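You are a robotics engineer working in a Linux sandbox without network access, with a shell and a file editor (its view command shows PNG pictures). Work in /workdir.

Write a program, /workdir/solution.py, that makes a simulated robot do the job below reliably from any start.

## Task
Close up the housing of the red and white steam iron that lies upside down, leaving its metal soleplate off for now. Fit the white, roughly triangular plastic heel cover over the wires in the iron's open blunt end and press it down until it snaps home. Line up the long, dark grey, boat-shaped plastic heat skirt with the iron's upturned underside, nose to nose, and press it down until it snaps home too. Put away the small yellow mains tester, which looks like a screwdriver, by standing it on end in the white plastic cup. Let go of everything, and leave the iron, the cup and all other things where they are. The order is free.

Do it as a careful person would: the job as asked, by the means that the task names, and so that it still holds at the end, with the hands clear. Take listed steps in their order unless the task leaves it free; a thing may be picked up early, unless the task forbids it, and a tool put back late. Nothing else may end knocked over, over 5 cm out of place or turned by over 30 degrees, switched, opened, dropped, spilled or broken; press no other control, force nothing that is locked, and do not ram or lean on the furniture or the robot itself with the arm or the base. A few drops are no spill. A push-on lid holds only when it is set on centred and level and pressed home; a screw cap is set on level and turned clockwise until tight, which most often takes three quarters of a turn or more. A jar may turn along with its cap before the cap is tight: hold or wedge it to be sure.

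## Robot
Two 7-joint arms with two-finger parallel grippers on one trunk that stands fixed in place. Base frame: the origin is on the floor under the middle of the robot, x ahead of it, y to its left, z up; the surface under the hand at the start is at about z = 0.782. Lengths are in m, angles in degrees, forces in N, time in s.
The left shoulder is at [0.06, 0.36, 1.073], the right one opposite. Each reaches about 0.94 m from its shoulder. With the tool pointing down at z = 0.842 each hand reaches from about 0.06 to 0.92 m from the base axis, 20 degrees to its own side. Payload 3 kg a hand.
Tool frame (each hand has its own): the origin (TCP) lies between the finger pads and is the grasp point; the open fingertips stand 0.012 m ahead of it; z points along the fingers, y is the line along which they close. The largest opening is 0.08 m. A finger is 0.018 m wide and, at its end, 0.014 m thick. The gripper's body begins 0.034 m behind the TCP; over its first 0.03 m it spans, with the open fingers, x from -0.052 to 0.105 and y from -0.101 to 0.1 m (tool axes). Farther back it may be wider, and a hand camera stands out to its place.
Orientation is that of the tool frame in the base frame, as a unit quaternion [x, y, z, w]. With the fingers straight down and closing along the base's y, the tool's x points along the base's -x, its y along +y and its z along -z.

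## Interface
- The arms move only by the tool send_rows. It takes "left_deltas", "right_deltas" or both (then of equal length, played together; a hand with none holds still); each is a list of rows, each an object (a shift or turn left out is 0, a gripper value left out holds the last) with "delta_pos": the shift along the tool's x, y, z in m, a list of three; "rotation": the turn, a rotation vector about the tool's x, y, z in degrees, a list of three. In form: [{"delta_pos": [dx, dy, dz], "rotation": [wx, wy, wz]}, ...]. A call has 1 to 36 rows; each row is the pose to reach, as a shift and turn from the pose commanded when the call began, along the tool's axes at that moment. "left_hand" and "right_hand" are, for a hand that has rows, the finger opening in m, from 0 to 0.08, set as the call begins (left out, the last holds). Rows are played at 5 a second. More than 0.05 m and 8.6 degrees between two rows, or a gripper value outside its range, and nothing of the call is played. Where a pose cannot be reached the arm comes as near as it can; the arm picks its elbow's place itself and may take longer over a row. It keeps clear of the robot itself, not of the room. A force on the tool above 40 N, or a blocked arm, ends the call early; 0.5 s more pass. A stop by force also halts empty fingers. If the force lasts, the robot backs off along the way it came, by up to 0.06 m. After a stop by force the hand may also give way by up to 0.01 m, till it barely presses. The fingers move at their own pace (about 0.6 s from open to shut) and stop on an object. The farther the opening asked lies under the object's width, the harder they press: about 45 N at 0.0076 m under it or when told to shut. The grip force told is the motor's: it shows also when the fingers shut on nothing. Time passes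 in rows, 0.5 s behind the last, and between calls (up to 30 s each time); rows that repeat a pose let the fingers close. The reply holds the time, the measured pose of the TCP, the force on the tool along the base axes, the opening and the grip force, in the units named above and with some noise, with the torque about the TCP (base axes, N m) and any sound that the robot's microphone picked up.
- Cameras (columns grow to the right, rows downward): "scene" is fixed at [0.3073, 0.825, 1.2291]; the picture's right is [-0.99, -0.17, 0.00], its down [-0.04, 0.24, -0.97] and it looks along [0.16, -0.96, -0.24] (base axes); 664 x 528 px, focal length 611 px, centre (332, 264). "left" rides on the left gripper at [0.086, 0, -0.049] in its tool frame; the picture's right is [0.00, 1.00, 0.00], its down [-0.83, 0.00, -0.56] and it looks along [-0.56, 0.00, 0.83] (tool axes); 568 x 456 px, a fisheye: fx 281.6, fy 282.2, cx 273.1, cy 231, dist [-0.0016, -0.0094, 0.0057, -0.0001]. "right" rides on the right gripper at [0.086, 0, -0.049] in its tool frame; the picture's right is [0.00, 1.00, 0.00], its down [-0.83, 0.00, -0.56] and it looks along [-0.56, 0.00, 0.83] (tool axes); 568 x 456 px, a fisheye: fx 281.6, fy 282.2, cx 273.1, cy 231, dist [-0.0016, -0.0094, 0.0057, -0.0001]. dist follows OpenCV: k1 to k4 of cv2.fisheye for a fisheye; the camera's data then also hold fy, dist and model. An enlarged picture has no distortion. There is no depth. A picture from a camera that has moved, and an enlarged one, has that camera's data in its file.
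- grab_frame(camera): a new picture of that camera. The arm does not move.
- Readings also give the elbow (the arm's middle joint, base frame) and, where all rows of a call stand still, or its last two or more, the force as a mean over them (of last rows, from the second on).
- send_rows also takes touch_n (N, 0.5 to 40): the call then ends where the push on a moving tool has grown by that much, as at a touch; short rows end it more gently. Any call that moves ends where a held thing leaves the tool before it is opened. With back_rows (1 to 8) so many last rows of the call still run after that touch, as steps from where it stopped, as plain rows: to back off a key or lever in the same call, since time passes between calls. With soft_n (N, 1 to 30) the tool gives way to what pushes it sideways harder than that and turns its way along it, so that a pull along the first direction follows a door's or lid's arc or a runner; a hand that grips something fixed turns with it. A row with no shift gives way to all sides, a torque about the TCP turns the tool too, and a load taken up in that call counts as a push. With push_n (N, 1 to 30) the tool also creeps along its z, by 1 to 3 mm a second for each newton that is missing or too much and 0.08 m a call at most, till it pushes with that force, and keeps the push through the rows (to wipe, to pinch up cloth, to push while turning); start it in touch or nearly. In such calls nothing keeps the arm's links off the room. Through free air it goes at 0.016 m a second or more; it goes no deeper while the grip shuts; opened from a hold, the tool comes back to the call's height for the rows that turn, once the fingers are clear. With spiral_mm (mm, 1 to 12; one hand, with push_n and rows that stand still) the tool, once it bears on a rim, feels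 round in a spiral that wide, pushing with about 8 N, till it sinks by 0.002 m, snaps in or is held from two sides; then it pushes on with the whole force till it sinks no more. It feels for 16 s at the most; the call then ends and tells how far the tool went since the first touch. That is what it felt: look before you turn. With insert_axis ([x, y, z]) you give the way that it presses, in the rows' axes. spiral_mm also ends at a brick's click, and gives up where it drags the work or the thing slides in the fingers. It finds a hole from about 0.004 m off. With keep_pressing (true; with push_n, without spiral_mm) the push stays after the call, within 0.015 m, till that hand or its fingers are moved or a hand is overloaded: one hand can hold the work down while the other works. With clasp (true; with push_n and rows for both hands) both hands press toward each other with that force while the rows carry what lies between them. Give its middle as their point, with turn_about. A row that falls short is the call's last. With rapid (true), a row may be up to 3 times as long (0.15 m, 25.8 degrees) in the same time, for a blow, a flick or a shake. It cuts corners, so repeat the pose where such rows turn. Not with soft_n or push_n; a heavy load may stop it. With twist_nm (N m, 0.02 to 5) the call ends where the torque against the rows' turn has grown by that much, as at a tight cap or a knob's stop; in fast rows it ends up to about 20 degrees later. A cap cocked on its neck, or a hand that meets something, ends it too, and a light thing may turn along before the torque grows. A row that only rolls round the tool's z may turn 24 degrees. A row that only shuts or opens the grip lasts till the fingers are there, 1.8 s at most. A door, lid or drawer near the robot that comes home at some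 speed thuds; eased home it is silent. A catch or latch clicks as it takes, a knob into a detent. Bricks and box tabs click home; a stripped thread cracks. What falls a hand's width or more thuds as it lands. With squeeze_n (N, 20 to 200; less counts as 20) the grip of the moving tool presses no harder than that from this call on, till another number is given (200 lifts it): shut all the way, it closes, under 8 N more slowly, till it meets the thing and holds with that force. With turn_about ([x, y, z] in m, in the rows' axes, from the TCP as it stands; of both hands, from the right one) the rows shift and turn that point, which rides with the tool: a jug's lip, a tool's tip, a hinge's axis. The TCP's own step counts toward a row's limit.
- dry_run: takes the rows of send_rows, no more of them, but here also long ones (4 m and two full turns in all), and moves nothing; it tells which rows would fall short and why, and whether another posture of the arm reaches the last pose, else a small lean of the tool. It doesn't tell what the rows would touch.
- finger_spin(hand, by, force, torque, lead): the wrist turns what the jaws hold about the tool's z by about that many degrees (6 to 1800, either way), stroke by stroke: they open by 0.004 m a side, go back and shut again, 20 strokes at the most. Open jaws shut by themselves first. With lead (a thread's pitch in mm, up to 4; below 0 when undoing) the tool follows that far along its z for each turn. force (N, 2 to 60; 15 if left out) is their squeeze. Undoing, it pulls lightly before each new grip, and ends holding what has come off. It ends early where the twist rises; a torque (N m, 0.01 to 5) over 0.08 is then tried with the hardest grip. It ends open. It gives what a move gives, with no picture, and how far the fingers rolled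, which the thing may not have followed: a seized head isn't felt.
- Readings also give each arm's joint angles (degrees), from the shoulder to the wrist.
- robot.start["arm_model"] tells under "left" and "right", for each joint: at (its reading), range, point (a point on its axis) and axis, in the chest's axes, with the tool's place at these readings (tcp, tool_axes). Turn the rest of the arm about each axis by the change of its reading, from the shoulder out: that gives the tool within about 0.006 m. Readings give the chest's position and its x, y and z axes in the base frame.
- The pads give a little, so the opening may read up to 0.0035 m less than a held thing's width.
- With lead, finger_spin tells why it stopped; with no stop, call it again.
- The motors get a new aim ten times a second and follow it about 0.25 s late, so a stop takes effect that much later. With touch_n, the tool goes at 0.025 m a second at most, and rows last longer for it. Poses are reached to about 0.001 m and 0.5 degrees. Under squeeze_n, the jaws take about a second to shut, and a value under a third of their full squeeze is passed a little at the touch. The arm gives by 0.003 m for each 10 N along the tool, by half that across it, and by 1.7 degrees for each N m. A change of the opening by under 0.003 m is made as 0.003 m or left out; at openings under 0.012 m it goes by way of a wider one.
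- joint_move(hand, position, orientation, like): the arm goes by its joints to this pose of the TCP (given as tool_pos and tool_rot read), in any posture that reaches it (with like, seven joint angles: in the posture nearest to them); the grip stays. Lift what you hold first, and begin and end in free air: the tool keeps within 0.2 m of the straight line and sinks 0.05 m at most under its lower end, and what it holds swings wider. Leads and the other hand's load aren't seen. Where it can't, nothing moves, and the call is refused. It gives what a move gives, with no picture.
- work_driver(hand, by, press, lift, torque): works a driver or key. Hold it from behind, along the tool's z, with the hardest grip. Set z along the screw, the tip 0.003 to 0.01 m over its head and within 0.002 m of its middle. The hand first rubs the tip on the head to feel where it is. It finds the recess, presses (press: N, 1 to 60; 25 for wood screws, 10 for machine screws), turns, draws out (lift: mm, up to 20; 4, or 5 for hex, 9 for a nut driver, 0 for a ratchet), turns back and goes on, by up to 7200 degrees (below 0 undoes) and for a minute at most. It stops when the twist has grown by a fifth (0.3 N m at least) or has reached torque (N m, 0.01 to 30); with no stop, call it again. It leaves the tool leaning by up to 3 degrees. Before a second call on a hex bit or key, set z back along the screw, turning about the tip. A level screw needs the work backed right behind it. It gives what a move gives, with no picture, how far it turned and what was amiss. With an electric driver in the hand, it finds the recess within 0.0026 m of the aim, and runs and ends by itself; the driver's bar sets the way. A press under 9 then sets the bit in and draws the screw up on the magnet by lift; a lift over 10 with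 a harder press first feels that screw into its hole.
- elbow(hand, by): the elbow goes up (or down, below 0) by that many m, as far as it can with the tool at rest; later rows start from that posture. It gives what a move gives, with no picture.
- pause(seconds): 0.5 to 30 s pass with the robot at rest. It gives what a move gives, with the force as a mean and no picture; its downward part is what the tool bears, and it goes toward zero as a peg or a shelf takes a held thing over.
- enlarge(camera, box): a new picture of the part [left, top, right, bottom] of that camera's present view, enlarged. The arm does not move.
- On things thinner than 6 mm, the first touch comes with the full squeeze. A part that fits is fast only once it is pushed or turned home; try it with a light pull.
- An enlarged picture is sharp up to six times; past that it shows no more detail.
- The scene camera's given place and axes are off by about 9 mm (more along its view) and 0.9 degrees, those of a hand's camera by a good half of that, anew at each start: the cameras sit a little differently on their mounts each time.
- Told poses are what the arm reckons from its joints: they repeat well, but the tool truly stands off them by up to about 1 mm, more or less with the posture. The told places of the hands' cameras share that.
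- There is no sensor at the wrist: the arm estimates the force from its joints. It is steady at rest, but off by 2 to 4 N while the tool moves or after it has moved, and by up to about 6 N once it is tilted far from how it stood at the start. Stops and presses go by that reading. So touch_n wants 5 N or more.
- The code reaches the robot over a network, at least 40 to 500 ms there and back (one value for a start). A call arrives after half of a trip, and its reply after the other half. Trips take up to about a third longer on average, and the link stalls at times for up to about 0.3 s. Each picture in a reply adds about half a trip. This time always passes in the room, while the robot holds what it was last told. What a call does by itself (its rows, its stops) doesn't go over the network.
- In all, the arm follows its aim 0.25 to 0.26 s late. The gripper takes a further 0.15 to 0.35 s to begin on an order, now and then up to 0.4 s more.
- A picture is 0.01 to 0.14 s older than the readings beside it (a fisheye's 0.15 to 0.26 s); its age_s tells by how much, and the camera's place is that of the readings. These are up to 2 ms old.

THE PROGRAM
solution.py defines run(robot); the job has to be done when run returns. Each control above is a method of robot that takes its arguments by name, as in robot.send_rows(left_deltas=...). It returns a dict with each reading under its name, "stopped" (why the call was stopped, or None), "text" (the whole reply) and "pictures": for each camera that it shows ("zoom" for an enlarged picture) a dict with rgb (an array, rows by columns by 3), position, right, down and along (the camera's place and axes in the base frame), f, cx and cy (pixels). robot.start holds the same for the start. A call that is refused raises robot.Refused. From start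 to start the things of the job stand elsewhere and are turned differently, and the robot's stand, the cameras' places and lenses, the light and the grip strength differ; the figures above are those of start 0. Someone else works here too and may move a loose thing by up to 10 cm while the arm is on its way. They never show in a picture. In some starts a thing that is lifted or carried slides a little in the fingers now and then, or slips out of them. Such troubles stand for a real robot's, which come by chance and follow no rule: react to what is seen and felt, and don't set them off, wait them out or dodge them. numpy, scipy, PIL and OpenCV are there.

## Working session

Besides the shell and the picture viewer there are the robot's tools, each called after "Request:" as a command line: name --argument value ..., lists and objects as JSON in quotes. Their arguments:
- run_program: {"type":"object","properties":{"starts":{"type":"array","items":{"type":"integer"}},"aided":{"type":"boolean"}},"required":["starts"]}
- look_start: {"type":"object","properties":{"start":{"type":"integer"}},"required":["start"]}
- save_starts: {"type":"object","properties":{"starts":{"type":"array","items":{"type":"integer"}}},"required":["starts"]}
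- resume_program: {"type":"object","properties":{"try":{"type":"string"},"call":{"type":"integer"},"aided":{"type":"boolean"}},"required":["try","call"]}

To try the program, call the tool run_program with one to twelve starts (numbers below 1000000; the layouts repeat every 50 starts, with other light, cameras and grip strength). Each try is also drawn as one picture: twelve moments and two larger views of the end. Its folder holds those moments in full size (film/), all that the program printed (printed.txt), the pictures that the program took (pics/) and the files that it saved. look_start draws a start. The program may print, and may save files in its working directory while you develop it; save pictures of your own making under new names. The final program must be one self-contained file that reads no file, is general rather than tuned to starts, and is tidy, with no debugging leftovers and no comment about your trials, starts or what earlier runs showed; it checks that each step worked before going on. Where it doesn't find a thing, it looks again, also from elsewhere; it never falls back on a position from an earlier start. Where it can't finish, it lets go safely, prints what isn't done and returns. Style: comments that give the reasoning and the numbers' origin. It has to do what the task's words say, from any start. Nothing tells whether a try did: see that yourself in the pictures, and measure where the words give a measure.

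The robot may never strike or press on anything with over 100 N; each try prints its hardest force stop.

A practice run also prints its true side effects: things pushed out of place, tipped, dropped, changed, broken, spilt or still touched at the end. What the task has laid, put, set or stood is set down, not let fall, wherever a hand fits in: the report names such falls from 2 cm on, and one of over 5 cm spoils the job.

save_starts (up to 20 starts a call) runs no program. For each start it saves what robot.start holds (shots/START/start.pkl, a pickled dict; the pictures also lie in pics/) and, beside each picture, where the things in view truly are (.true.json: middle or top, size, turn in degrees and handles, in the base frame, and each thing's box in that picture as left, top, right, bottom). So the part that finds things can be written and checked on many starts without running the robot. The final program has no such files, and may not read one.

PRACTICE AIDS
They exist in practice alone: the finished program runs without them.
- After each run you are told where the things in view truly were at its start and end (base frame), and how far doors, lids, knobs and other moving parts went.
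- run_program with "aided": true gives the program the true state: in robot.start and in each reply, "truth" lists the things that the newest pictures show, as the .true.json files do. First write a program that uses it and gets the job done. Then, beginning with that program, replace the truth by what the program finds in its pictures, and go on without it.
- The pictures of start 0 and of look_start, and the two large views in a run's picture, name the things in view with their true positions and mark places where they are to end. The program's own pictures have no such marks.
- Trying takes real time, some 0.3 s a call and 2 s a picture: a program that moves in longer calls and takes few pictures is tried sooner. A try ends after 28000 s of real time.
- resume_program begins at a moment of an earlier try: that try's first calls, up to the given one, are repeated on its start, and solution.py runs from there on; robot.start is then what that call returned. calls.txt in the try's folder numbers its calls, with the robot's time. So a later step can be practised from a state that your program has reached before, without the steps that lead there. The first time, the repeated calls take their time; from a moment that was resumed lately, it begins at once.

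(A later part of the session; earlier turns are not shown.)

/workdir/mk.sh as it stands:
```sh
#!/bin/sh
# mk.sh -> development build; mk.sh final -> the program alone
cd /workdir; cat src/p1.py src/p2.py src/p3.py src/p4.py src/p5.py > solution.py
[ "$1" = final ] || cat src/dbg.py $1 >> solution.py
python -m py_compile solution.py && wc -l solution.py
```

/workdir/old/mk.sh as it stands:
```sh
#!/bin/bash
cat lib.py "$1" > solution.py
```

```bash
cd /workdir && cat src/p4.py
```

```text
# ----------------------------------------------------------------------------------------------------------- arms

# Fingers straight down, closing along y, with the camera toward the robot. This turn is its own inverse.
DOWN = turn('y', 180)
# A hand at this height clears the iron, the tallest thing on the bench, by 0.1 m.
CRUISE = 1.06
# The force reading is off by up to 4 N in motion, so a touch has to be stronger than that.
TOUCH = 7


class Setback(Exception):
    """A step has not gone as it should, and has to be begun again."""


class Grip(NamedTuple):
    """A way to hold a thing."""
    pose: np.ndarray   # of the tool, in the thing's frame
    opening: float     # of the fingers before and after
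    thickness: tuple   # the least and the most that they may read when shut
    slack: np.ndarray  # how the thing can shift and turn in them, as refine takes it
    entry: float = 0   # the open hand comes down this far along its x from the pose, and then slides in


class Link:
    """The robot's controls, with the newest readings and a count of the snaps heard, less the pops that undid them."""

    def __init__(self, robot):
        self.robot, self.readings, self.snaps = robot, dict(robot.start), 0
        self.arms = Arm(self, 'left'), Arm(self, 'right')

    def call(self, control, **arguments):
        try:
            reply = getattr(self.robot, control)(**arguments)
        except self.robot.Refused as why:
            raise Setback(f'{control} was refused: {why}') from None
        self.readings.update(reply)
        heard = reply['text'].partition('heard:')[2].partition('\n')[0]
        self.snaps += heard.count('snap') - heard.count('pop')
        return reply


class Arm:
    """One arm with its gripper and camera. Its poses are in the calibrated frame that both arms share."""

    def __init__(self, link, name):
        self.link, self.name = link, name
        self.side = 1 if name == 'left' else -1
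        self.error = np.zeros(9)
        self.lens = link.readings['pictures'].get(name)
        self.load = None  # the thing in the fingers,
        self.grip = None  # the way it was taken,
        self.hold = None  # and the tool's pose in its frame as last measured

    def reading(self, what):
        return self.link.readings[f'{self.name}_{what}']

    @property
    def told(self):
        return pose(Rotation.from_quat(self.reading('tool_rot')).as_matrix(), self.reading('tool_pos'))

    @property
    def pose(self):
        return shift(*self.error[6:]) @ self.told

    @property
    def load_pose(self):
        return self.pose @ inverse(self.hold)

    def twist(self, T):
        """Split an orientation into the wrist's twist from the middle of its range (degrees) and the tool's lean.

        The last joint turns 166 degrees each way from a heading of 64 degrees toward the other arm; a hand that
        leans toward that arm gets further round. Paths are laid in these terms, so that they never try to go round
        through the joint's stop.
        """
        _, _, z, w = Rotation.from_matrix((T @ DOWN)[:3, :3]).as_quat()
        heading, least = np.degrees(2 * np.arctan2(z, w)), 20 * self.side - 180
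        return (heading + 64 * self.side - least) % 360 + least, rotvec(T @ DOWN @ turn('z', -heading))

    def path(self, waypoints, step):
        """Poses from here through the waypoints, no more than step and 8.3 degrees (a row's limit: 8.6) apart."""
        poses, a = [], self.pose
        for b in waypoints:
            (twist_a, lean_a), (twist_b, lean_b) = self.twist(a), self.twist(b)

            def between(t):
                return (shift(*place(a) + t * (place(b) - place(a))) @ spin(lean_a + t * (lean_b - lean_a))
                        @ turn('z', twist_a + t * (twist_b - twist_a) - 64 * self.side) @ DOWN)

            degrees = 10 * max(angle(between(t), between(t + 0.1)) for t in (0, 0.45, 0.9))
            count = int(max(np.linalg.norm(place(b) - place(a)) / step, degrees / 8.3)) + 1
            poses += [between(t) for t in np.arange(1, count + 1) / count]
            a = b
        return poses

    def rows(self, start, poses):
        steps = [inverse(start) @ T for T in poses]
        return {f'{self.name}_deltas': [{'delta_pos': place(T).tolist(), 'rotation': np.degrees(rotvec(T)).tolist()}
                                        for T in steps]}

    def send(self, start, poses, width=None, touch=None):
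        """Play poses as rows, and check that the load is still there. Returns why the call stopped, if it did."""
        options = {key: value for key, value in ((f'{self.name}_hand', width), ('touch_n', touch)) if value is not None}
        stopped = self.link.call('send_rows', **self.rows(start, poses), **options)['stopped']
        for arm in self.link.arms:
            arm.check_load()
        return stopped

    def check_load(self):
        told_so = f'({self.name} hand): the held thing left' in self.link.readings['text']
        if self.load and (told_so or self.reading('width') < self.grip.thickness[0]):
            thing, thing.pose, thing.astray, self.load = self.load, self.load_pose, True, None
            raise Setback(f'the {thing.name} slipped out of the {self.name} hand')

    def move(self, *waypoints, step=0.04, width=None, touch=None):
        """Go through the waypoints. Returns whether it ended early at a touch, which only touch allows."""
        start, poses = self.pose, self.path(waypoints, step) + [waypoints[-1]] * 2
        for first in range(0, len(poses), 36):
            part = poses[first:first + 36]
            if stopped := self.send(start, part, width, touch):
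                if touch:
                    return True
                raise Setback(f'the {self.name} arm was {stopped}')
            start, width = part[-1], None
        if not near(self.pose, waypoints[-1], 0.008, 4):
            raise Setback(f'the {self.name} arm fell short of its goal')
        return False

    def flight(self, goal):
        """Waypoints to a goal: straight if it is close by, else over everything."""
        if near(self.pose, goal, 0.04, 15):
            return [goal]
        return [shift(z=max(0, CRUISE - T[2, 3])) @ T for T in (self.pose, goal)] + [goal]

    def fly(self, goal, width=None):
        if width is not None or not near(self.pose, goal, 0.002, 1):
            self.move(*self.flight(goal), width=width)

    def reaches(self, goal):
        if abs(self.twist(goal)[0]) > 155:
            return False
        poses = self.path(self.flight(goal), 0.1)
        poses = poses[::-int(np.ceil(len(poses) / 36))][::-1]
        return 'short by' not in self.link.call('dry_run', **self.rows(self.pose, poses))['text']

    def park(self):
        """Go high up in front of its own shoulder, out of the other arm's way."""
        goal = shift(0.55, 0.42 * self.side, 1.15) @ turn('z', -64 * self.side) @ DOWN
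        try:
            self.fly(goal)
        except Setback:  # a stretched arm cannot go straight up, but it can draw in toward a point over its shoulder
            self.nudge(0.1 * unit((0.06, 0.36 * self.side, 1.4) - place(self.pose)))
            self.fly(goal)

    def nudge(self, way):
        """Shift the empty hand slowly by this vector, or by as much of it as the arm can reach."""
        goal = shift(*way) @ self.pose
        self.send(self.pose, self.path([goal], 0.02) + [goal])

    def carry(self, *poses, **options):
        """Like move, with the waypoints given for the load."""
        return self.move(*(T @ self.hold for T in poses), **options)

    def set_fingers(self, width):
        """Five rows at rest cover the gripper's delay and its travel. Returns why it stopped early, if it did."""
        rows = self.rows(self.pose, [self.pose] * 5)
        return self.link.call('send_rows', **rows, **{f'{self.name}_hand': width})['stopped']

    def close_on(self, thing, grip):
        """Grip the thing where the hand now is, and check by the opening that it holds the part that was meant."""
        if self.set_fingers(0.0) or not grip.thickness[0] <= self.reading('width') <= grip.thickness[1]:
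            self.set_fingers(grip.opening)
            raise Setback(f'the {self.name} hand missed the {thing.name}')
        self.load, self.grip, self.hold = thing, grip, inverse(thing.pose) @ self.pose

    def release(self, distance):
        """Let go, and back out along the fingers."""
        self.load.pose, self.load = self.load_pose, None
        self.set_fingers(self.grip.opening)
        self.nudge(-distance * self.pose[:3, 2])

    def set_down(self, depth):
        """Lower the load by up to depth until it touches, and let go."""
        self.move(shift(z=-depth) @ self.pose, step=0.005, touch=TOUCH)
        self.release(0.04)

    def press_home(self):
        """Press straight down in steps of 2 mm until a snap is heard; then ease off. Returns whether it snapped.

        Push fits take 30 N at the most, and these are home within 7 mm. The arm gives by about a millimetre for each
        newton here, so the steps raise the force gently, and what the tool has not followed has to be taken back.
        """
        snaps, top, sent = self.link.snaps, self.pose[2, 3], 0.0
        while (self.link.snaps == snaps and self.reading('wrist_force')[2] < 33 and sent < 0.05
               and top - self.pose[2, 3] < 0.012):
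            if self.send(self.pose, [mm(z=-2) @ self.pose] * 2):
                return self.link.snaps > snaps
            sent += 0.002
        self.send(self.pose, [shift(z=sent - (top - self.pose[2, 3])) @ self.pose] * 3)
        return self.link.snaps > snaps

    def look(self, target=None, radius=None):
        """Take a picture: the whole view, or an enlargement of what lies within radius of the target."""
        if target is None or self.lens is None:
            picture = self.lens = self.link.call('grab_frame', camera=self.name)['pictures'][self.name]
        else:
            whole = View(self.lens, self.told, self.name)
            whole.T = self.pose @ MOUNT
            middle = whole.project(np.asarray(target))
            half = whole.focal[0] * np.arctan(radius / np.linalg.norm(target - whole.eye))
            box = np.clip([middle - half, middle + half], 0, np.array(whole.rgb.shape[1::-1]) - 1)
            picture = self.link.call('enlarge', camera=self.name, box=box.astype(int).ravel().tolist())['pictures']['zoom']
        return View(picture, self.told, self.name).correct(self.error)

    def watch(self, frame, eye):
        """Put the camera at eye (mm in frame), facing frame's origin, with the hand above it, clear of the bench."""
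        eye = apply(frame, np.array(eye) / 1000)
        self.fly(viewpoint(eye, place(frame), np.cross(UP, place(frame) - eye)))
```

```bash
cd /workdir && sed -n 1,270p src/p5.py
```

```text
# -------------------------------------------------------------------------------------------------------- the job

# Where the two parts sit on the housing once they are home, measured in pictures of the closed iron.
SKIRT_SEAT = mm(18.7, 1, 61) @ turn('z', 0.3)
COVER_SEAT = mm(-147, 0, 2) @ turn('y', 90)

# Slack for refine, in m and radians. A thing at rest is level, but the cover tips by up to 2 degrees on its bar.
RESTING = np.array([0.02, 0.02, 0.001, 0.002, 0.002, 0.2])
ROCKING = np.array([0.02, 0.02, 0.0015, 0.02, 0.02, 0.2])
FREE = np.array([0.02, 0.02, 0.02, 0.1, 0.1, 0.2])
KNOWN = np.array([0.0005, 0.0005, 0.001, 0.005, 0.005, 0.005])
ALONG_X = np.array([0.006, 0.0003, 0.0003, 0.002, 0.002, 0.002])

# A gripped thing can slide and turn only in the plane of the pads, which gives each grip its slack. The iron lies
# near the end of the arms' reach, so the hand works on it leaning toward its left flank, which faces the robot.
# The skirt is too wide for the jaws, but has an upright tab of 2.5 x 22 x 21 mm at its rear end.
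BY_TAB = Grip(mm(-121, 5, 23.5) @ turn('x', -35) @ turn('z', 90) @ DOWN, 0.02, (0.0015, 0.005),
              np.array([0.001, 0.004, 0.004, 0.006, 0.02, 0.01]))
# Shut fingertips press on its floor here, inside the rim that bears it, so that it does not tip.
SKIRT_PRESS = mm(-65, 20, 26) @ turn('x', -45) @ turn('z', 90) @ DOWN
# The cover goes on upright, held from above by its bar. The inner finger has to end above the housing's rear wall,
# or it is wedged in between the two.
BY_BAR = Grip(mm(-63.5, 3, 0) @ turn('y', -90) @ turn('x', -25) @ turn('z', 90) @ DOWN, 0.03, (0.011, 0.017),
              np.array([0.004, 0.004, 0.001, 0.01, 0.01, 0.05]))
# No grip from the table gives that, so the left hand picks it up and hands it over. If it lies hollow side up, it is
# taken by its wall. If not, the only parallel faces are those of the bar's ends, which project by 4 mm; the inner
# finger is slid up to the wall for that. The first grip of each list is the one that suits the handover.
BY_WALL = [Grip(mm(15, -37 * side, 8) @ turn('z', 20 * side + half_turn) @ DOWN, 0.022, (0.002, 0.007),
                np.array([0.004, 0.0015, 0.004, 0.015, 0.05, 0.03])) for half_turn in (0, 180) for side in (1, -1)]
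BY_END = [Grip(mm(-58.3, -63.5 * side, -7.5) @ turn('z', -90 * side * outward), 0.022, (0.006, 0.011),
               np.array([0.0015, 0.002, 0.004, 0.05, 0.015, 0.03]), 0.004 * outward)
          for outward in (1, -1) for side in (1, -1)]
# It is handed over above the bare mat, tip down, with the gripped side toward the left arm.
HANDOVER = shift(0.56, 0.04, 0.92) @ turn('z', 75) @ turn('y', 70)
HANDOVER_BY_WALL, HANDOVER_BY_END = HANDOVER @ turn('z', 15), HANDOVER @ turn('x', 180)
# The tester is taken with the fingertips 2 mm over the table. For the cup, it is taken at the end of its handle, and
# the hand leans toward that end, so that it still comes from above when the tester is upright.
BY_HANDLE = [Grip(mm(x, 0, 8.8) @ turn('y', -lean) @ turn('z', half_turn) @ DOWN, 0.03, (0.009, 0.016),
                  np.array([0.01, 0.001, 0.01, 0.001, 0.1, 0.02]))
             for x, lean, half_turn in ((-56, 12, 180), (-30, 0, 180), (-30, 0, 0))]

# A right fit bears out 0.5 to 0.95 of a model's edges, a wrong one under 0.35.
ENOUGH = 0.4
# The tester's yellowness is 0.7 and more; the board and the brass parts stay under 0.5.
YELLOW = 0.55
# Eye, target and heading of the right camera's views of the bench; the left takes their mirror images.
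# The wide range of headings is what tells an error of the mount from a shift of the scene.
SURVEY = [((0.42, -0.08, 1.15), (0.48, -0.03, 0.78), 0), ((0.45, -0.10, 1.00), (0.78, -0.06, 0.82), 0),
          ((0.60, 0.09, 1.12), (0.64, -0.03, 0.80), -50), ((0.64, -0.30, 1.10), (0.68, -0.03, 0.80), 90),
          ((0.78, -0.10, 1.20), (0.64, -0.04, 0.80), 140), ((0.80, -0.08, 1.22), (0.86, -0.05, 0.85), 140)]
# The bench is searched in squares round these points, since which edges show depends on where a thing lies.
PATCHES = [(x, y) for y in (0, -0.36, 0.36) for x in (0.44, 0.86)]
# Points on the gripper's body and camera, in the tool frame.
HAND = np.vstack([grid((-0.035, 0.0, 0.035), np.linspace(-0.1, 0.1, 9), z).reshape(-1, 3) for z in (-0.034, -0.08)]
                 + [grid((0.065, 0.105), (-0.025, 0.025), z).reshape(-1, 3) for z in (-0.034, -0.07)])
# The way from the iron to the peg on its board's front edge, which is 54 mm high and so can meet a low hand's body.
PEG = np.array([-0.245, 0.154, 0])
FINGERTIPS = grid((-0.009, 0.009), (-0.025, 0.025), 0.012).reshape(-1, 3)


class Thing:
    """Something to be found: its model, the heights at which its origin can rest, and what is known of it.

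    The ways to pick it up are each an arm and a grip. The job can go on from a wanted one; a spare one only serves
    to lay the thing down where a wanted one is possible.
    """

    def __init__(self, name, model, heights, wanted=(), spare=(), turns=range(0, 360, 4), slack=RESTING):
        self.name, self.model, self.heights, self.turns, self.slack = name, model, heights, turns, slack
        self.wanted, self.ways = wanted, [*wanted, *spare]
        self.pose = None     # where it was last known to be
        self.astray = False  # whether it has since fallen or been moved
        self.home = None     # where it was first found, which is a clear place to put it down
        self.failed = []     # the numbers of the ways that have failed since it was last picked up
        self.laid = []       # the ways in which it has been put back, of which the least used are tried first
        self.presses = 0     # how often it has been pressed
        self.done = False

    @property
    def aside(self):
        """A part that twice has not snapped is set this far (mm) to one side of where its seat seems to be."""
        return (0, 0, 1.3, -1.3)[self.presses % 4]


def yellowness(view, points):
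    pixels = view.project(points)
    return sample(view.colours[..., 2], pixels[None])[0] * view.inside(pixels)


class Job:
    def __init__(self, robot):
        self.link = Link(robot)
        left, right = self.left, self.right = self.link.arms
        self.housing = Thing('iron', HOUSING, [BOARD + 0.061])
        self.skirt = Thing('heat skirt', SKIRT, [BOARD + 0.122, BOARD, TABLE], [(right, BY_TAB)])
        self.cover = Thing('heel cover', COVER[len(HOLLOW):], [TABLE + 0.007, BOARD + 0.007],
                           [(left, BY_WALL[0]), (left, BY_END[0])], itertools.product((left, right), BY_WALL + BY_END),
                           slack=ROCKING)
        self.tester = Thing('mains tester', TESTER, [TABLE + 0.0065, BOARD + 0.0065],
                            [(right, BY_HANDLE[0])], itertools.product((right, left), BY_HANDLE[1:]))
        self.cup = Thing('cup', CUP, [TABLE], turns=[0])
        self.overview, self.calibrated = [], False

    def other(self, arm):
        return self.right if arm is self.left else self.left

    # ---- finding things

    def sweep(self, arm):
        """Look the bench over with one arm, while the other keeps out of the way."""
        self.other(arm).park()
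        views, mirror = [], np.array([1, -arm.side, 1])
        for eye, target, heading in SURVEY:
            goal = viewpoint(mirror * eye, mirror * target, turn('z', -arm.side * heading)[:3, 1])
            (arm.move if views else arm.fly)(goal)
            views.append(arm.look())
        return views

    def survey(self):
        """Calibrate the cameras, unless that has been done, and so get an overview of the bench."""
        if not self.calibrated:
            self.overview = self.sweep(self.left) + self.sweep(self.right)
            errors, gap = calibrate(self.overview)
            if gap > 0.0012:  # the arms' own errors leave gaps of about 0.5 mm
                raise Setback('the cameras could not be calibrated')
            self.left.error, self.right.error, self.calibrated = errors['left'], errors['right'], True

    def spot(self, thing, views, middles, span, hand=None, enough=ENOUGH):
        """Search the views for the thing at rest within span of the middles. Returns whether it is there."""
        found, share = None, enough
        for height, (x, y, *_) in itertools.product(thing.heights, middles):
            start = shift(x, y, height)
            guesses = search(thing.model, start, start, views, span, thing.turns, 0.003 if span < 0.2 else 0.004)
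            if thing is self.tester:  # so small a shape is matched by clutter too, so its colour has to be right
                core = np.outer(np.linspace(-0.06, 0.035, 20), (1, 0, 0))
                guesses = [T for T in guesses if max(np.median(yellowness(v, apply(T, core))) for v in views) > YELLOW]
                guesses = guesses[:1]
            if guesses and (fit := best_fit(thing.model, guesses, thing.slack, views, hand))[1] > share:
                found, share = fit
            if share > enough + 0.13:
                break
        if found is not None:
            self.note(thing, found, views, hand)
        return found is not None

    def note(self, thing, found, views, hand):
        """Take note of a thing's pose. The cover's outline is the same either way up, so its hollow has to show."""
        if thing is self.cover:
            found = found if found[2, 2] > 0 else found @ turn('x', 180)
            if best_fit(HOLLOW, [found], KNOWN, views, hand)[1] < 0.45:
                found = best_fit(COVER, [found @ turn('x', 180)], thing.slack, views, hand)[0]
        thing.pose, thing.astray = found, False
        if thing.home is None:
            thing.home = found

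    def look_round(self, thing):
        """Look from three sides at the place where a thing was last seen. Returns the views and that place."""
        middle, views = np.r_[place(thing.pose)[:2], BOARD], []
        arm = self.left if middle[1] > 0 else self.right
        self.other(arm).park()
        for bearing in (-60 * arm.side, 0, 50 * arm.side):
            x, y, _ = apply(shift(*middle) @ turn('z', bearing), (-0.15, 0, 0))
            arm.fly(shift(np.clip(x, 0.3, 0.72), y, CRUISE) @ turn('z', bearing) @ DOWN, width=0.08)
            views.append(arm.look())
        return views, middle

    def find(self, thing):
        """Look for a thing whose place is not known: where it was last seen, and then all over the bench."""
        def spotted(views):
            # Seen from afar and from all sides, less of a model is borne out; a closer look always follows.
            return self.spot(thing, views, PATCHES, 0.22, enough=0.3)

        self.survey()
        if thing.astray:
            x, y, _ = place(thing.pose)
            arm = self.left if y > -0.05 else self.right
            self.other(arm).park()
            for aside, heading in ((0, 0), (0.08, 60), (-0.08, -60)):
                arm.fly(shift(min(x, 0.72), y + aside, CRUISE + 0.02) @ turn('z', heading) @ DOWN, width=0.08)
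                if self.spot(thing, [arm.look((x, y, BOARD), 0.25)], [(x, y)], 0.18, arm.name):
                    return
        elif thing.pose is not None or spotted(self.overview):
            return
        if not (spotted(self.sweep(self.left)) or spotted(self.sweep(self.right))):
            raise Setback(f'the {thing.name} is not to be seen')

    def track(self, thing, views, hand):
        """Follow a resting thing that has probably stayed where it was, but may have been shifted by 0.1 m."""
        found, share = best_fit(thing.model, [thing.pose], thing.slack, views, hand)
        if share < 0.7:
            guesses = search(thing.model, thing.pose, thing.pose, views, 0.012, range(-6, 7, 2), 0.003)
            found, share = best_fit(thing.model, [found] + guesses, thing.slack, views, hand)
        if share > 0.5:
            self.note(thing, found, views, hand)
        elif not self.spot(thing, views, [place(thing.pose)], 0.13, hand):
            thing.astray = True
            raise Setback(f'the {thing.name} is no longer where it was')

    def see_in_hand(self, arm, model, views, hand):
        """Measure how the load sits in the fingers, in which it may have slid by up to 25 mm."""
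        pads = arm.pose @ turn('x', 90)
        guesses = [arm.load_pose] + search(model, arm.load_pose, pads, views, 0.025, range(-24, 25, 3), 0.002)
        found, share = best_fit(model, guesses, arm.grip.slack, views, hand)
        arm.check_load()
        if share < 0.3:
            raise Setback(f'the {arm.load.name} does not show in the {arm.name} hand')
        arm.load.pose, arm.hold = found, inverse(found) @ arm.pose

    def watch_iron(self):
        self.left.watch(self.housing.pose @ mm(z=20), (100, 290, 70))

    def see_iron(self):
        """Find the iron in pictures from the right hand, which works on it, and from its flank. Returns them."""
        nose, hand = apply(self.housing.pose, (0.13, 0, 0)), place(self.right.pose)
        views = [self.right.look(), self.left.look((nose + hand) / 2, np.linalg.norm(nose - hand) / 2 + 0.03)]
        self.track(self.housing, views, 'right')
        return views

    def see_on_iron(self, part, model, views):
        """Measure the housing and a part in the same pictures, so that the cameras' errors drop out of their
        relative pose. Returns the part's pose on the housing."""
        right = self.right
        if right.load:
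            self.see_in_hand(right, model, views, 'right')
        slack = right.grip.slack if right.load else FREE / 4
        (self.housing.pose, part.pose), (_, share) = refine(
            [(self.housing.model, self.housing.pose, RESTING), (model, part.pose, slack)], views, 'right')
        if right.load:
            right.hold = inverse(part.pose) @ right.pose
        elif share < 0.3:
            part.astray = True
            raise Setback(f'the {part.name} is not where it was left')
        return inverse(self.housing.pose) @ part.pose

    # ---- picking up and putting down

    def has_room(self, tool):
        """Whether the hand comes from above, and its body keeps about 10 mm from the cup, the peg and the iron."""
        body = apply(tool, HAND)
        for foot, radius, height in ((place(self.cup.pose), 0.047, 0.135),  # as high as the tester stands in it
                                     (place(self.housing.home) + PEG, 0.035, 0.06)):
            if np.any((np.hypot(*(body - foot)[:, :2].T) < radius) & (body[:, 2] < TABLE + height)):
                return False
        at_iron = np.abs(apply(inverse(self.housing.pose), body)) < (0.155, 0.07, 0.08)
        return tool[2, 2] < -0.7 and not at_iron.all(1).any()

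    def way_to(self, thing):
        """The number of the first way that has room and is within reach. Those that have failed come last."""
        for number in sorted(range(len(thing.ways)), key=thing.failed.count):
            arm, grip = thing.ways[number]
            if self.has_room(thing.pose @ grip.pose):
                self.other(arm).park()
                if arm.reaches(thing.pose @ grip.pose):
                    return number
        thing.astray = True
        raise Setback(f'no hand can get at the {thing.name}')

    def approach(self, thing, arm, grip):
        """Come down over a thing in two stages, with a look at each. Returns whether it is still as it was."""
        views = []
        for height in (0.14, 0.04):
            before = thing.pose
            above = shift(z=height) @ before @ grip.pose
            arm.move(*arm.flight(above) if height > 0.1 else [above], width=grip.opening)
            views.append(arm.look())
            self.track(thing, views[-1:], arm.name)
            if not near(before, thing.pose, height / 5, 8):
                return False
        thing.pose = best_fit(thing.model, [thing.pose], thing.slack, views, arm.name)[0]
        return True
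```

```bash
cd /workdir && sed -n 270,520p src/p5.py
```

```text
        return True

    def pick(self, thing):
        """Pick a thing up in one of the wanted ways. If only a spare one is possible, first put it back with that."""
        for needed in (self.housing, self.cup, thing):
            self.find(needed)
        for _ in range(6):
            number = self.way_to(thing)
            arm, grip = thing.ways[number]
            if not self.approach(thing, arm, grip):
                continue
            thing.failed.append(number)
            goal = thing.pose @ grip.pose
            goal = shift(z=max(0, TABLE + 0.002 - apply(goal, FINGERTIPS)[:, 2].min())) @ goal
            entry = goal @ shift(x=grip.entry)
            arm.move(shift(z=0.03) @ entry, entry, goal, step=0.003, touch=TOUCH)
            if not near(arm.pose, goal, 0.0025):
                raise Setback(f'something is in the way at the {thing.name}')
            arm.close_on(thing, grip)
            thing.failed.clear()
            if number < len(thing.wanted):
                return
            self.put_back(arm)
        raise Setback(f'the {thing.name} could not be picked up in a way that serves')

    def convey(self, arm, goal):
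        """Lift the load clear of the cup, and of the iron if that is near; take it across; only then turn it."""
        here = arm.load_pose
        by_iron = near(here, self.housing.pose, 0.3)
        lowest = here[2, 3] - 0.008 - 0.066 * np.hypot(*here[2, :2])  # cover and tester reach 66 mm from their middles
        high = shift(z=max(0.02, (BOARD + 0.16 if by_iron else TABLE + 0.125) - lowest)) @ here
        arm.carry(shift(z=0.005) @ here, shift(z=0.02) @ here, high, shift(*(place(goal) - place(here))[:2]) @ high, goal)

    def put_back(self, arm):
        """Lay the load on the bare strip of mat where it was first found, so that a wanted grip can follow."""
        def rank(choice):
            handy = any(self.has_room(choices[choice] @ grip.pose) and abs(taker.twist(choices[choice] @ grip.pose)[0]) < 75
                        for taker, grip in thing.wanted)
            return not handy, thing.laid.count(choice), *np.abs(choice)

        thing = arm.load
        home = thing.home if (thing.home @ arm.grip.pose)[2, 2] < 0 else thing.home @ turn('x', 180)
        choices = {(along, degrees): shift(y=along) @ home @ turn('z', degrees)
                   for along in (0, 0.14, -0.14) for degrees in range(-150, 181, 30)}
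        others = [other.pose for other in (self.cup, self.cover, self.tester) if other is not thing and other.pose is not None]
        for choice in sorted(choices, key=rank):
            where = choices[choice]
            crowded = choice[0] and any(near(where, other, 0.14) for other in others)
            if not crowded and self.has_room(where @ arm.hold) and arm.reaches(where @ arm.hold):
                thing.laid.append(choice)
                break
        else:
            raise Setback(f'there is no room to put the {thing.name} back')
        self.convey(arm, shift(z=0.13) @ where)
        arm.carry(shift(z=0.025) @ where)
        arm.set_down(0.028)
        thing.pose = where

    # ---- heat skirt

    def lay_skirt(self, seat):
        """Lift the skirt by its tab and lay it on its seat. Sliding it there would drag the housing along."""
        right = self.right
        self.pick(self.skirt)
        self.watch_iron()
        rise = max(0.012, (self.housing.pose @ seat)[2, 3] + 0.012 - self.skirt.pose[2, 3])
        right.move(shift(z=rise) @ right.pose, step=0.005)
        for gap in (12, 5):
            right.carry(self.housing.pose @ mm(z=gap) @ seat, step=0.01)
            self.see_on_iron(self.skirt, SKIRT, self.see_iron())
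            if not near(right.hold, BY_TAB.pose, 0.008, 6):
                raise Setback('the heat skirt has slid in the fingers')
        # Unsnapped, it rests 1 mm over its seat. Going by touch would make the leaning hand give way sideways.
        right.carry(*(self.housing.pose @ mm(z=gap) @ seat for gap in (5, 1)), step=0.002)
        right.release(0.035)

    def fit_skirt(self):
        right, seat = self.right, mm(y=self.skirt.aside) @ SKIRT_SEAT
        self.lay_skirt(seat)
        if not near(self.see_on_iron(self.skirt, SKIRT, self.see_iron()), mm(z=1) @ seat, 0.003, 2):
            raise Setback('the heat skirt lies off its seat')
        goal = self.housing.pose @ seat @ SKIRT_PRESS
        right.move(shift(z=0.03) @ goal, width=0.0)
        right.move(goal, step=0.005)
        self.skirt.presses += 1
        if not right.press_home():
            raise Setback('the heat skirt did not snap home')
        self.housing.model = np.vstack([HOUSING, placed(SKIRT_SEAT, SKIRT)])
        self.skirt.done = True

    # ---- heel cover

    def hand_over(self, giver, shown, grip):
        """Pass the cover to the other hand, which takes it with this grip where it is shown."""
        taker = self.other(giver)
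        self.convey(giver, shown)
        taker.fly(shown @ grip.pose @ shift(z=-0.09), width=grip.opening)
        self.see_in_hand(giver, COVER, [taker.look(), giver.look()], taker.name)
        goal = self.cover.pose @ grip.pose
        taker.move(goal @ shift(z=-0.04), goal, step=0.015)
        taker.close_on(self.cover, grip)
        giver.release(0.12)

    def upright(self, x, y, z):
        """The cover's pose when it is turned as on its seat and stands this far (mm, iron's axes) off it."""
        return self.housing.pose @ mm(x, y, z) @ COVER_SEAT

    def back_off_heel(self):
        """Take the cover away from the heel the way it came: over the lugs, clear of the wires, and up.

        Should it catch after all, it is let go at once, or the iron would be lifted with it.
        """
        right, snaps = self.right, self.link.snaps
        x, y, z = 1000 * (place(inverse(self.housing.pose) @ right.load_pose) - place(COVER_SEAT))
        if abs(y) < 30 and z < 45:
            here = right.pose
            for out, up in ((0, 3), (0, 7), (-9, 7), (-10, 28), (-25, 50)):
                way = self.housing.pose[:3, :3] @ (min(0, out - x), 0, max(0, up - z))
                right.move(mm(*way) @ here, step=0.008)
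                if self.link.snaps > snaps:
                    return self.leave_cover()

    def leave_cover(self):
        snaps = self.link.snaps
        self.right.release(0.04)
        self.cover.done = self.link.snaps >= snaps
        if not self.cover.done:
            self.cover.astray = True
            raise Setback('the heel cover has come off again')

    def fit_cover(self):
        left, right = self.left, self.right
        self.pick(self.cover)
        self.hand_over(left, HANDOVER_BY_WALL if left.grip is BY_WALL[0] else HANDOVER_BY_END, BY_BAR)
        # Over the mat, and already turned as on its seat, both cameras show all of it.
        station = self.upright(-40, 290, 55)
        right.carry(station)
        left.watch(shift(*place(station)) @ pose(self.housing.pose[:3, :3], (0, 0, 0)), (270, 0, 50))
        self.see_in_hand(right, COVER, [right.look(), left.look(place(station), 0.09)], 'right')
        if not (near(right.hold, BY_BAR.pose, 0.014, 15) and -0.071 < right.hold[0, 3] < -0.061):
            raise Setback('the heel cover sits badly in the fingers')
        self.watch_iron()
        self.track(self.housing, [left.look(place(self.housing.pose), 0.17)], 'left')
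        right.carry(self.upright(-25, 0, 50), self.upright(-23, 0, 38))
        # Here the iron hides it from the flank. But if it has slid again, then downward, and its bar shows that.
        guesses = [right.load_pose @ mm(slid) for slid in (0, 3, 6, 9, 12)]
        right.hold = inverse(best_fit(COVER, guesses, ALONG_X, self.see_iron()[:1], 'right')[0]) @ right.pose
        # The wires stick out of the heel, so it comes down over them; then its bar passes over the lugs.
        right.carry(self.upright(-9, 0, 28), self.upright(-8, 0, 8), step=0.01)
        right.carry(self.upright(1, 0, 7), self.upright(1, 0, 2), step=0.002)
        # It goes all the way down even when it is too far to one side to catch, so it is tried on either side too.
        snaps = self.link.snaps
        for aside in (0, 2.5, -5):
            if aside:
                right.move(mm(*aside * self.housing.pose[:3, 1]) @ mm(z=1) @ right.pose, step=0.001)
            if self.link.snaps > snaps or right.press_home():
                return self.leave_cover()
        raise Setback('the heel cover did not snap home')

    # ---- mains tester

    def tester_in_cup(self):
        """Whether two views from different sides show yellow in the same place just over the cup's rim."""
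        views = []
        for eye in ((40, 280, 100), (120, 100, 220)):
            self.left.watch(shift(*place(self.cup.pose)) @ mm(z=100), eye)
            views.append(self.left.look(apply(self.cup.pose, (0, 0, 0.07)), 0.11))
        self.track(self.cup, views, 'left')
        ticks = np.arange(-0.05, 0.05, 0.002)
        points = apply(self.cup.pose, grid(ticks, ticks, 0.112)).reshape(-1, 3)
        return np.sum(np.all([yellowness(view, points) > YELLOW for view in views], 0)) > 8

    def stand_tester(self):
        left, right = self.left, self.right

        def standing(where, height, lean=0):
            """Blade down, its tip so high over a cup's floor, and the hand on the far side of that."""
            return (shift(*place(where)[:2], TABLE + 0.003 + height) @ turn('z', -30) @ shift(x=0.01) @ turn('x', lean)
                    @ turn('y', 90) @ mm(-66))

        self.pick(self.tester)
        left.watch(shift(*place(self.cup.pose)) @ mm(z=130), (40, 280, 100))
        self.convey(right, standing(self.tester.home, 0.12))
        right.carry(standing(self.cup.pose, 0.12))
        views = [right.look(), left.look(apply(self.cup.pose, (0, 0, 0.13)), 0.17)]
        self.track(self.cup, views[1:], 'left')
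        self.see_in_hand(right, TESTER, views, 'right')
        cup = self.cup.pose
        right.carry(standing(cup, 0.12), standing(cup, 0.02), standing(cup, 0.012, 10), step=0.02)
        right.carry(standing(cup, -0.01, 10), step=0.002, touch=5)
        right.release(0.06)
        right.park()
        self.tester.done = self.tester_in_cup()
        if not self.tester.done:
            self.tester.astray = True
            raise Setback('the mains tester does not show in the cup')

    # ---- the whole

    def unload(self):
        """Put down whatever is held. The bar grip cannot lay the cover flat, so that is handed back first."""
        if self.right.load is self.cover and self.right.grip is BY_BAR:
            self.back_off_heel()
        if self.right.load is self.cover and self.right.grip is BY_BAR:
            self.left.park()
            self.hand_over(self.right, HANDOVER_BY_WALL, BY_WALL[0])
        for arm in self.link.arms:
            if arm.load is self.skirt:
                arm.set_down(0.03)
            elif arm.load:
                self.clear(self.other(arm))
                self.put_back(arm)

    def clear(self, arm):
        """Back a hand out along its fingers and park it. What it could not put back it sets down where it is."""
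        if arm.load:
            arm.set_down(arm.load_pose[2, 3] - TABLE)
        elif arm.pose[2, 3] < CRUISE:
            arm.nudge(-0.03 * arm.pose[:3, 2])
        arm.park()

    def tidy_up(self):
        for step in (self.unload, lambda: self.clear(self.left), lambda: self.clear(self.right)):
            for _ in range(3):
                if succeeds(step):
                    break


def succeeds(step):
    try:
        step()
    except Setback as trouble:
        print(f'Setback: {trouble}.')
        return False
    return True


def run(robot):
    job = Job(robot)
    # The tester goes first, which clears the mat for the handover. The cover goes last, since the skirt's edges help
    # to measure where it belongs.
    for thing, step, tries in ((job.tester, job.stand_tester, 12), (job.skirt, job.fit_skirt, 10),
                               (job.cover, job.fit_cover, 20)):
        for _ in range(tries):
            succeeds(step)
            job.tidy_up()
            if thing.done:
                break
        print(f'The {thing.name} is in place.' if thing.done else f'NOT DONE: the {thing.name} is not in place.')
```

```bash
cd /workdir && cat src/dbg.py; echo ------; cat src/x4.py; echo -----; cat st.py; echo ----; cat of2.py; echo ----; cat tr.sh; echo ---; cat /tmp/m.py; ls runs | tail -30
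```

```text
# ---- development only
import pickle, time, traceback
_LOG, _TRUTH = [], {}
np.set_printoptions(suppress=True, precision=2, linewidth=200)
def _e(T, T0):
    D = inverse(T0) @ T; return np.r_[place(D) * 1000, np.degrees(rotvec(D))].round(1)
_call = Link.call
def _c(self, control, **a):
    r = _call(self, control, **a); Link.n = getattr(Link, 'n', 0) + 1; Link.me = self
    for t in r.get('truth') or []: _TRUTH[t['name']] = t
    if control == 'dry_run':
        if 'every row' not in r['text']: _p('dry', r['text'][:200])
    elif 'heard' in r['text'] or 'short by' in r['text'] or (r['stopped'] and 'as much as was asked' not in r['stopped']):
        _p('!', [l[:170] for l in r['text'].split('\n') if 'heard' in l or 'short by' in l or 'stopped' in l])
    elif r['stopped']:
        h = 'left' if 'left_deltas' in a else 'right'; _p('touch', r['stopped'][:30], r[h + '_tool_pos'], r[h + '_wrist_force'], len(a[h + '_deltas']))
    if control in ('send_rows', 'joint_move'):
        h = a.get('hand') or ('left' if 'left_deltas' in a else 'right'); print(Link.n, h, np.round(r[h + '_joint angles']).astype(int), np.array(r[h + '_tool_pos']) * 1000, r[h + '_wrist_force'], r[h + '_width'], [f.name for f in traceback.extract_stack()[-6:-1]], file=_J, flush=True)
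    if hasattr(Job, 'me'): _STATE[Link.n] = _state(Job.me)
    return r
Link.call = _c
_STATE = {}
_GRIPS = [BY_TAB, BY_BAR] + BY_WALL + BY_END + BY_HANDLE
_NAMES = ('housing', 'skirt', 'cover', 'tester', 'cup')
def _state(j):
    return dict(things={n: {k: v for k, v in getattr(j, n).__dict__.items() if k in ('pose', 'astray', 'home', 'done')} for n in _NAMES}, big=len(j.housing.model) > len(HOUSING),
                arms=[(a.error, a.hold, [i for i, g in enumerate(_GRIPS) if g is a.grip], [n for n in _NAMES if getattr(j, n) is a.load]) for a in j.link.arms])
_jinit = Job.__init__
def _ji(self, robot): _jinit(self, robot); Job.me = self; Link.n = 0; Link.me = self.link
Job.__init__ = _ji
def _restore(robot, st):
    j = Job(robot)
    for n, d in st['things'].items(): getattr(j, n).__dict__.update(d)
    if st['big']: j.housing.model = np.vstack([HOUSING, placed(SKIRT_SEAT, SKIRT)])
    for a, (e, g, sp, l) in zip(j.link.arms, st['arms']): a.error, a.hold, a.grip, a.load = e, g, _GRIPS[sp[0]] if sp else None, getattr(j, l[0]) if l else None
    j.calibrated = True
    return j
def _dump():
    pickle.dump([{k: x for k, x in v.__dict__.items() if k != 'colours'} for v in _LOG], open('views.pkl', 'wb')); pickle.dump(_STATE, open('state.pkl', 'wb'))
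_F = open('trace.txt', 'w'); _J = open('joints.txt', 'w')
def _p(*a): print('%3d %5.1f' % (Link.n, Link.me.readings['time']), *a, file=_F, flush=True)
_look = Arm.look
def _l(self, *a):
    v = _look(self, *a); v.n = Link.n; v.tag = traceback.extract_stack()[-2].name; v.truth = dict(_TRUTH); _LOG.append(v); return v
Arm.look = _l
def _wrap(cls, name, show):
    f = getattr(cls, name)
    def g(self, *a, **k):
        r = f(self, *a, **k); _p(name, *show(self, r, *a, **k)); return r
    setattr(cls, name, g)
def _xy(T): return None if T is None else np.r_[place(T) * 1000, np.degrees(np.arctan2(T[1, 0], T[0, 0])), T[2, 2]].round(1)
_bf = best_fit; _SH = []
def best_fit(*a, **k):
    r = _bf(*a, **k); _SH.append(round(float(r[1]), 2)); return r
def _sh():
    s = list(_SH); _SH.clear(); return s
_wrap(Job, 'spot', lambda s, r, t, *a, **k: (t.name, r, _xy(t.pose), _sh()))
_wrap(Job, 'track', lambda s, r, t, *a: (t.name, _xy(t.pose), _sh()))
_wrap(Job, 'see_in_hand', lambda s, r, arm, *a: (arm.name, arm.load.name, _e(inverse(arm.hold), inverse(arm.grip.pose)), _sh()))
def _tr(name):
    try:
        h = _TRUTH['steam iron housing']; return (apply(inverse(shift(*h['centre']) @ turn('z', h['yaw']) @ mm(0, 6.5, 0)), _TRUTH[name]['centre']) * 1000 - ((18.7, 0.2, 74) if 'skirt' in name else (-147, 0, 2))).round(1)
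    except KeyError: return ''
_wrap(Job, 'see_on_iron', lambda s, r, part, *a: (_e(r @ inverse(SKIRT_SEAT if part is s.skirt else COVER_SEAT) @ mm(*place(SKIRT_SEAT if part is s.skirt else COVER_SEAT) * 1000), mm(*place(SKIRT_SEAT if part is s.skirt else COVER_SEAT) * 1000)), 'true', _tr('iron ' + part.name)))
_wrap(Job, 'tester_in_cup', lambda s, r: (r,))
_wrap(Arm, 'close_on', lambda s, r, t, *a: (s.name, t.name, s.reading('width'), [i for i, g in enumerate(_GRIPS) if g is s.grip]))
_wrap(Arm, 'press_home', lambda s, r: (r, s.reading('wrist_force')))
_cal = calibrate
def calibrate(v):
    r = _cal(v); _p('calibrate', r[0]['left'] * 1000, r[0]['right'] * 1000, r[1]); return r
_init = Setback.__init__
def _i(self, *a): _init(self, *a); _p('SETBACK', *a)
Setback.__init__ = _i
_run = run
def run(robot):
    try: _run(robot)
    finally: _dump()

def _fast(robot):
    """start 1 without the survey"""
    j = Job(robot); j.calibrated = True
    j.left.error = np.array([1.97, 3.58, -0.18, 3.13, 9.01, -6.38, 0.6, 0.71, -0.38]) / 1000; j.right.error = np.array([-0.23, 3.83, -4.03, 3.23, -4.86, 8.72, 0, 0, 0]) / 1000
    j.housing.pose = mm(895.2, -13.7, 866.8) @ turn('z', 65.7); j.cup.pose = mm(385.7, 64.1, 782)
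    j.cover.pose = j.cover.home = mm(541, 149, 790) @ turn('z', -38); j.tester.pose = j.tester.home = mm(487.5, -80, 788.5) @ turn('z', 180)
    return j
def _t(name='iron heel cover'):
    t = _TRUTH[name]; return t['centre'], t['yaw'], t['tilt'], t['foot_top_z']
_carry = Arm.carry
def _ca(self, *a, **k):
    if self.grip is BY_BAR and k.get('step') == 0.01: _p('hold', _e(inverse(self.hold), inverse(BY_BAR.pose)), _sh())
    return _carry(self, *a, **k)
Arm.carry = _ca
def _resume(robot, st):
    j = _restore(robot, pickle.loads(st)); j.left.look(); j.right.look(); return j
------
def run(robot):
  try:
    j = _restore(robot, pickle.loads(_ST)); left, right = j.left, j.right
    j.cover.pose = right.load_pose; right.load = None
    right.set_fingers(0.03); right.move(*[right.pose] * 5)
    j.clear(right); j.look_round(j.cover)
    _p('end', place(j.cover.pose), _t() if 'iron heel cover' in _TRUTH else None)
    for v in _LOG: v.middle = place(j.cover.pose)
  except Setback: pass
  finally: _dump()
-----
import sys,pickle,glob
S=pickle.load(open(glob.glob('runs/%s*/state.pkl'%sys.argv[1])[0],'rb')); n=int(sys.argv[2]); st=S[n+1 if len(sys.argv)<4 else int(sys.argv[3])]
for d in st['things'].values(): d.pop('slack',None)
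open('src/st.py','w').write('_ST = %r\n'%pickle.dumps(st))
----
for _f in ('p1','p2','p3'): exec(open('src/%s.py'%_f).read())
import os,glob,time,pickle
_s=open('off.py').read().split('\n',2)[2]
_s=_s.replace("c,r,s=calibrate(S,matches(S))","c,r=calibrate(S)").replace("np.median(abs(r)).round(3),len(r)","r")
exec(_s[:_s.index('def draw')]); exec(_s[_s.index('def err'):])
def draw(v,model,T,gain=1.3,size=500,crop=True):
    h=probe(v,placed(T,model),0.0007); im=np.clip(255*(v.rgb/255.)**(1/gain),0,255).astype(np.uint8)
    if h is None: return cv2.resize(im,(size,size))
    uv=v.project(h[0]); lo=np.maximum(uv.min(0)-25,0).astype(int); hi=np.minimum(uv.max(0)+25,im.shape[1::-1]).astype(int)
    if not crop: lo=np.zeros(2,int); hi=np.array(im.shape[1::-1])
    k=size/max(hi-lo); im=cv2.resize(im[lo[1]:hi[1],lo[0]:hi[0]],None,fx=k,fy=k,interpolation=cv2.INTER_CUBIC)
    ok=h[3]*np.exp(-0.5*(h[2]/h[4])**2)
    for p,o in zip((uv-lo+0.5)*k-0.5,ok): cv2.circle(im,tuple((p*4).round().astype(int).tolist()),5,(0,255,0) if o>0.4 else (255,0,255),-1,cv2.LINE_AA,2)
    return im
RESTING = np.array([0.02, 0.02, 0.001, 0.002, 0.002, 0.2])
def views(run):
    out=[]
    for d in pickle.load(open(glob.glob('runs/%s*/views.pkl'%run)[0],'rb')):
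        v=View.__new__(View); v.__dict__.update(d); out.append(v)
    return out
----
#!/bin/sh
# tr.sh RUN [from] [to]: compact trace
awk -v a=${2:-0} -v b=${3:-9999} '$1>=a && $1<=b' runs/$1/trace.txt | grep -v " dry " | sed -e 's/; the commanded pose.*//' -e 's/approached as far as the arm can: //' | cut -c1-${4:-150}
---
exec(open('of2.py').read())
import sys
rows=[]
for r in sys.argv[1:]:
    V=views(r); rows.append(np.vstack([cv2.resize(np.clip(255*(v.rgb/255.)**(1/1.3),0,255).astype(np.uint8),(320,257),interpolation=cv2.INTER_AREA) for v in V[-3:]]))
cv2.imwrite('/tmp/m.png',np.hstack(rows)[...,::-1])
028_start1
029_start1
030_start1
031_start1
032_start1
033_start1
034_start1
035_start1
036_start1
037_start0
037_start13
037_start18
037_start4
037_start45
037_start7
038_start4
039_start18
040_start13
041_start13
042_start13
043_start13
044_start13
045_start13
046_start13
047_start13
048_start13
049_start13
050_start13
051_start13
052_start13
```

```bash
cd /workdir && ./mk.sh
```

```text
1317 solution.py
```

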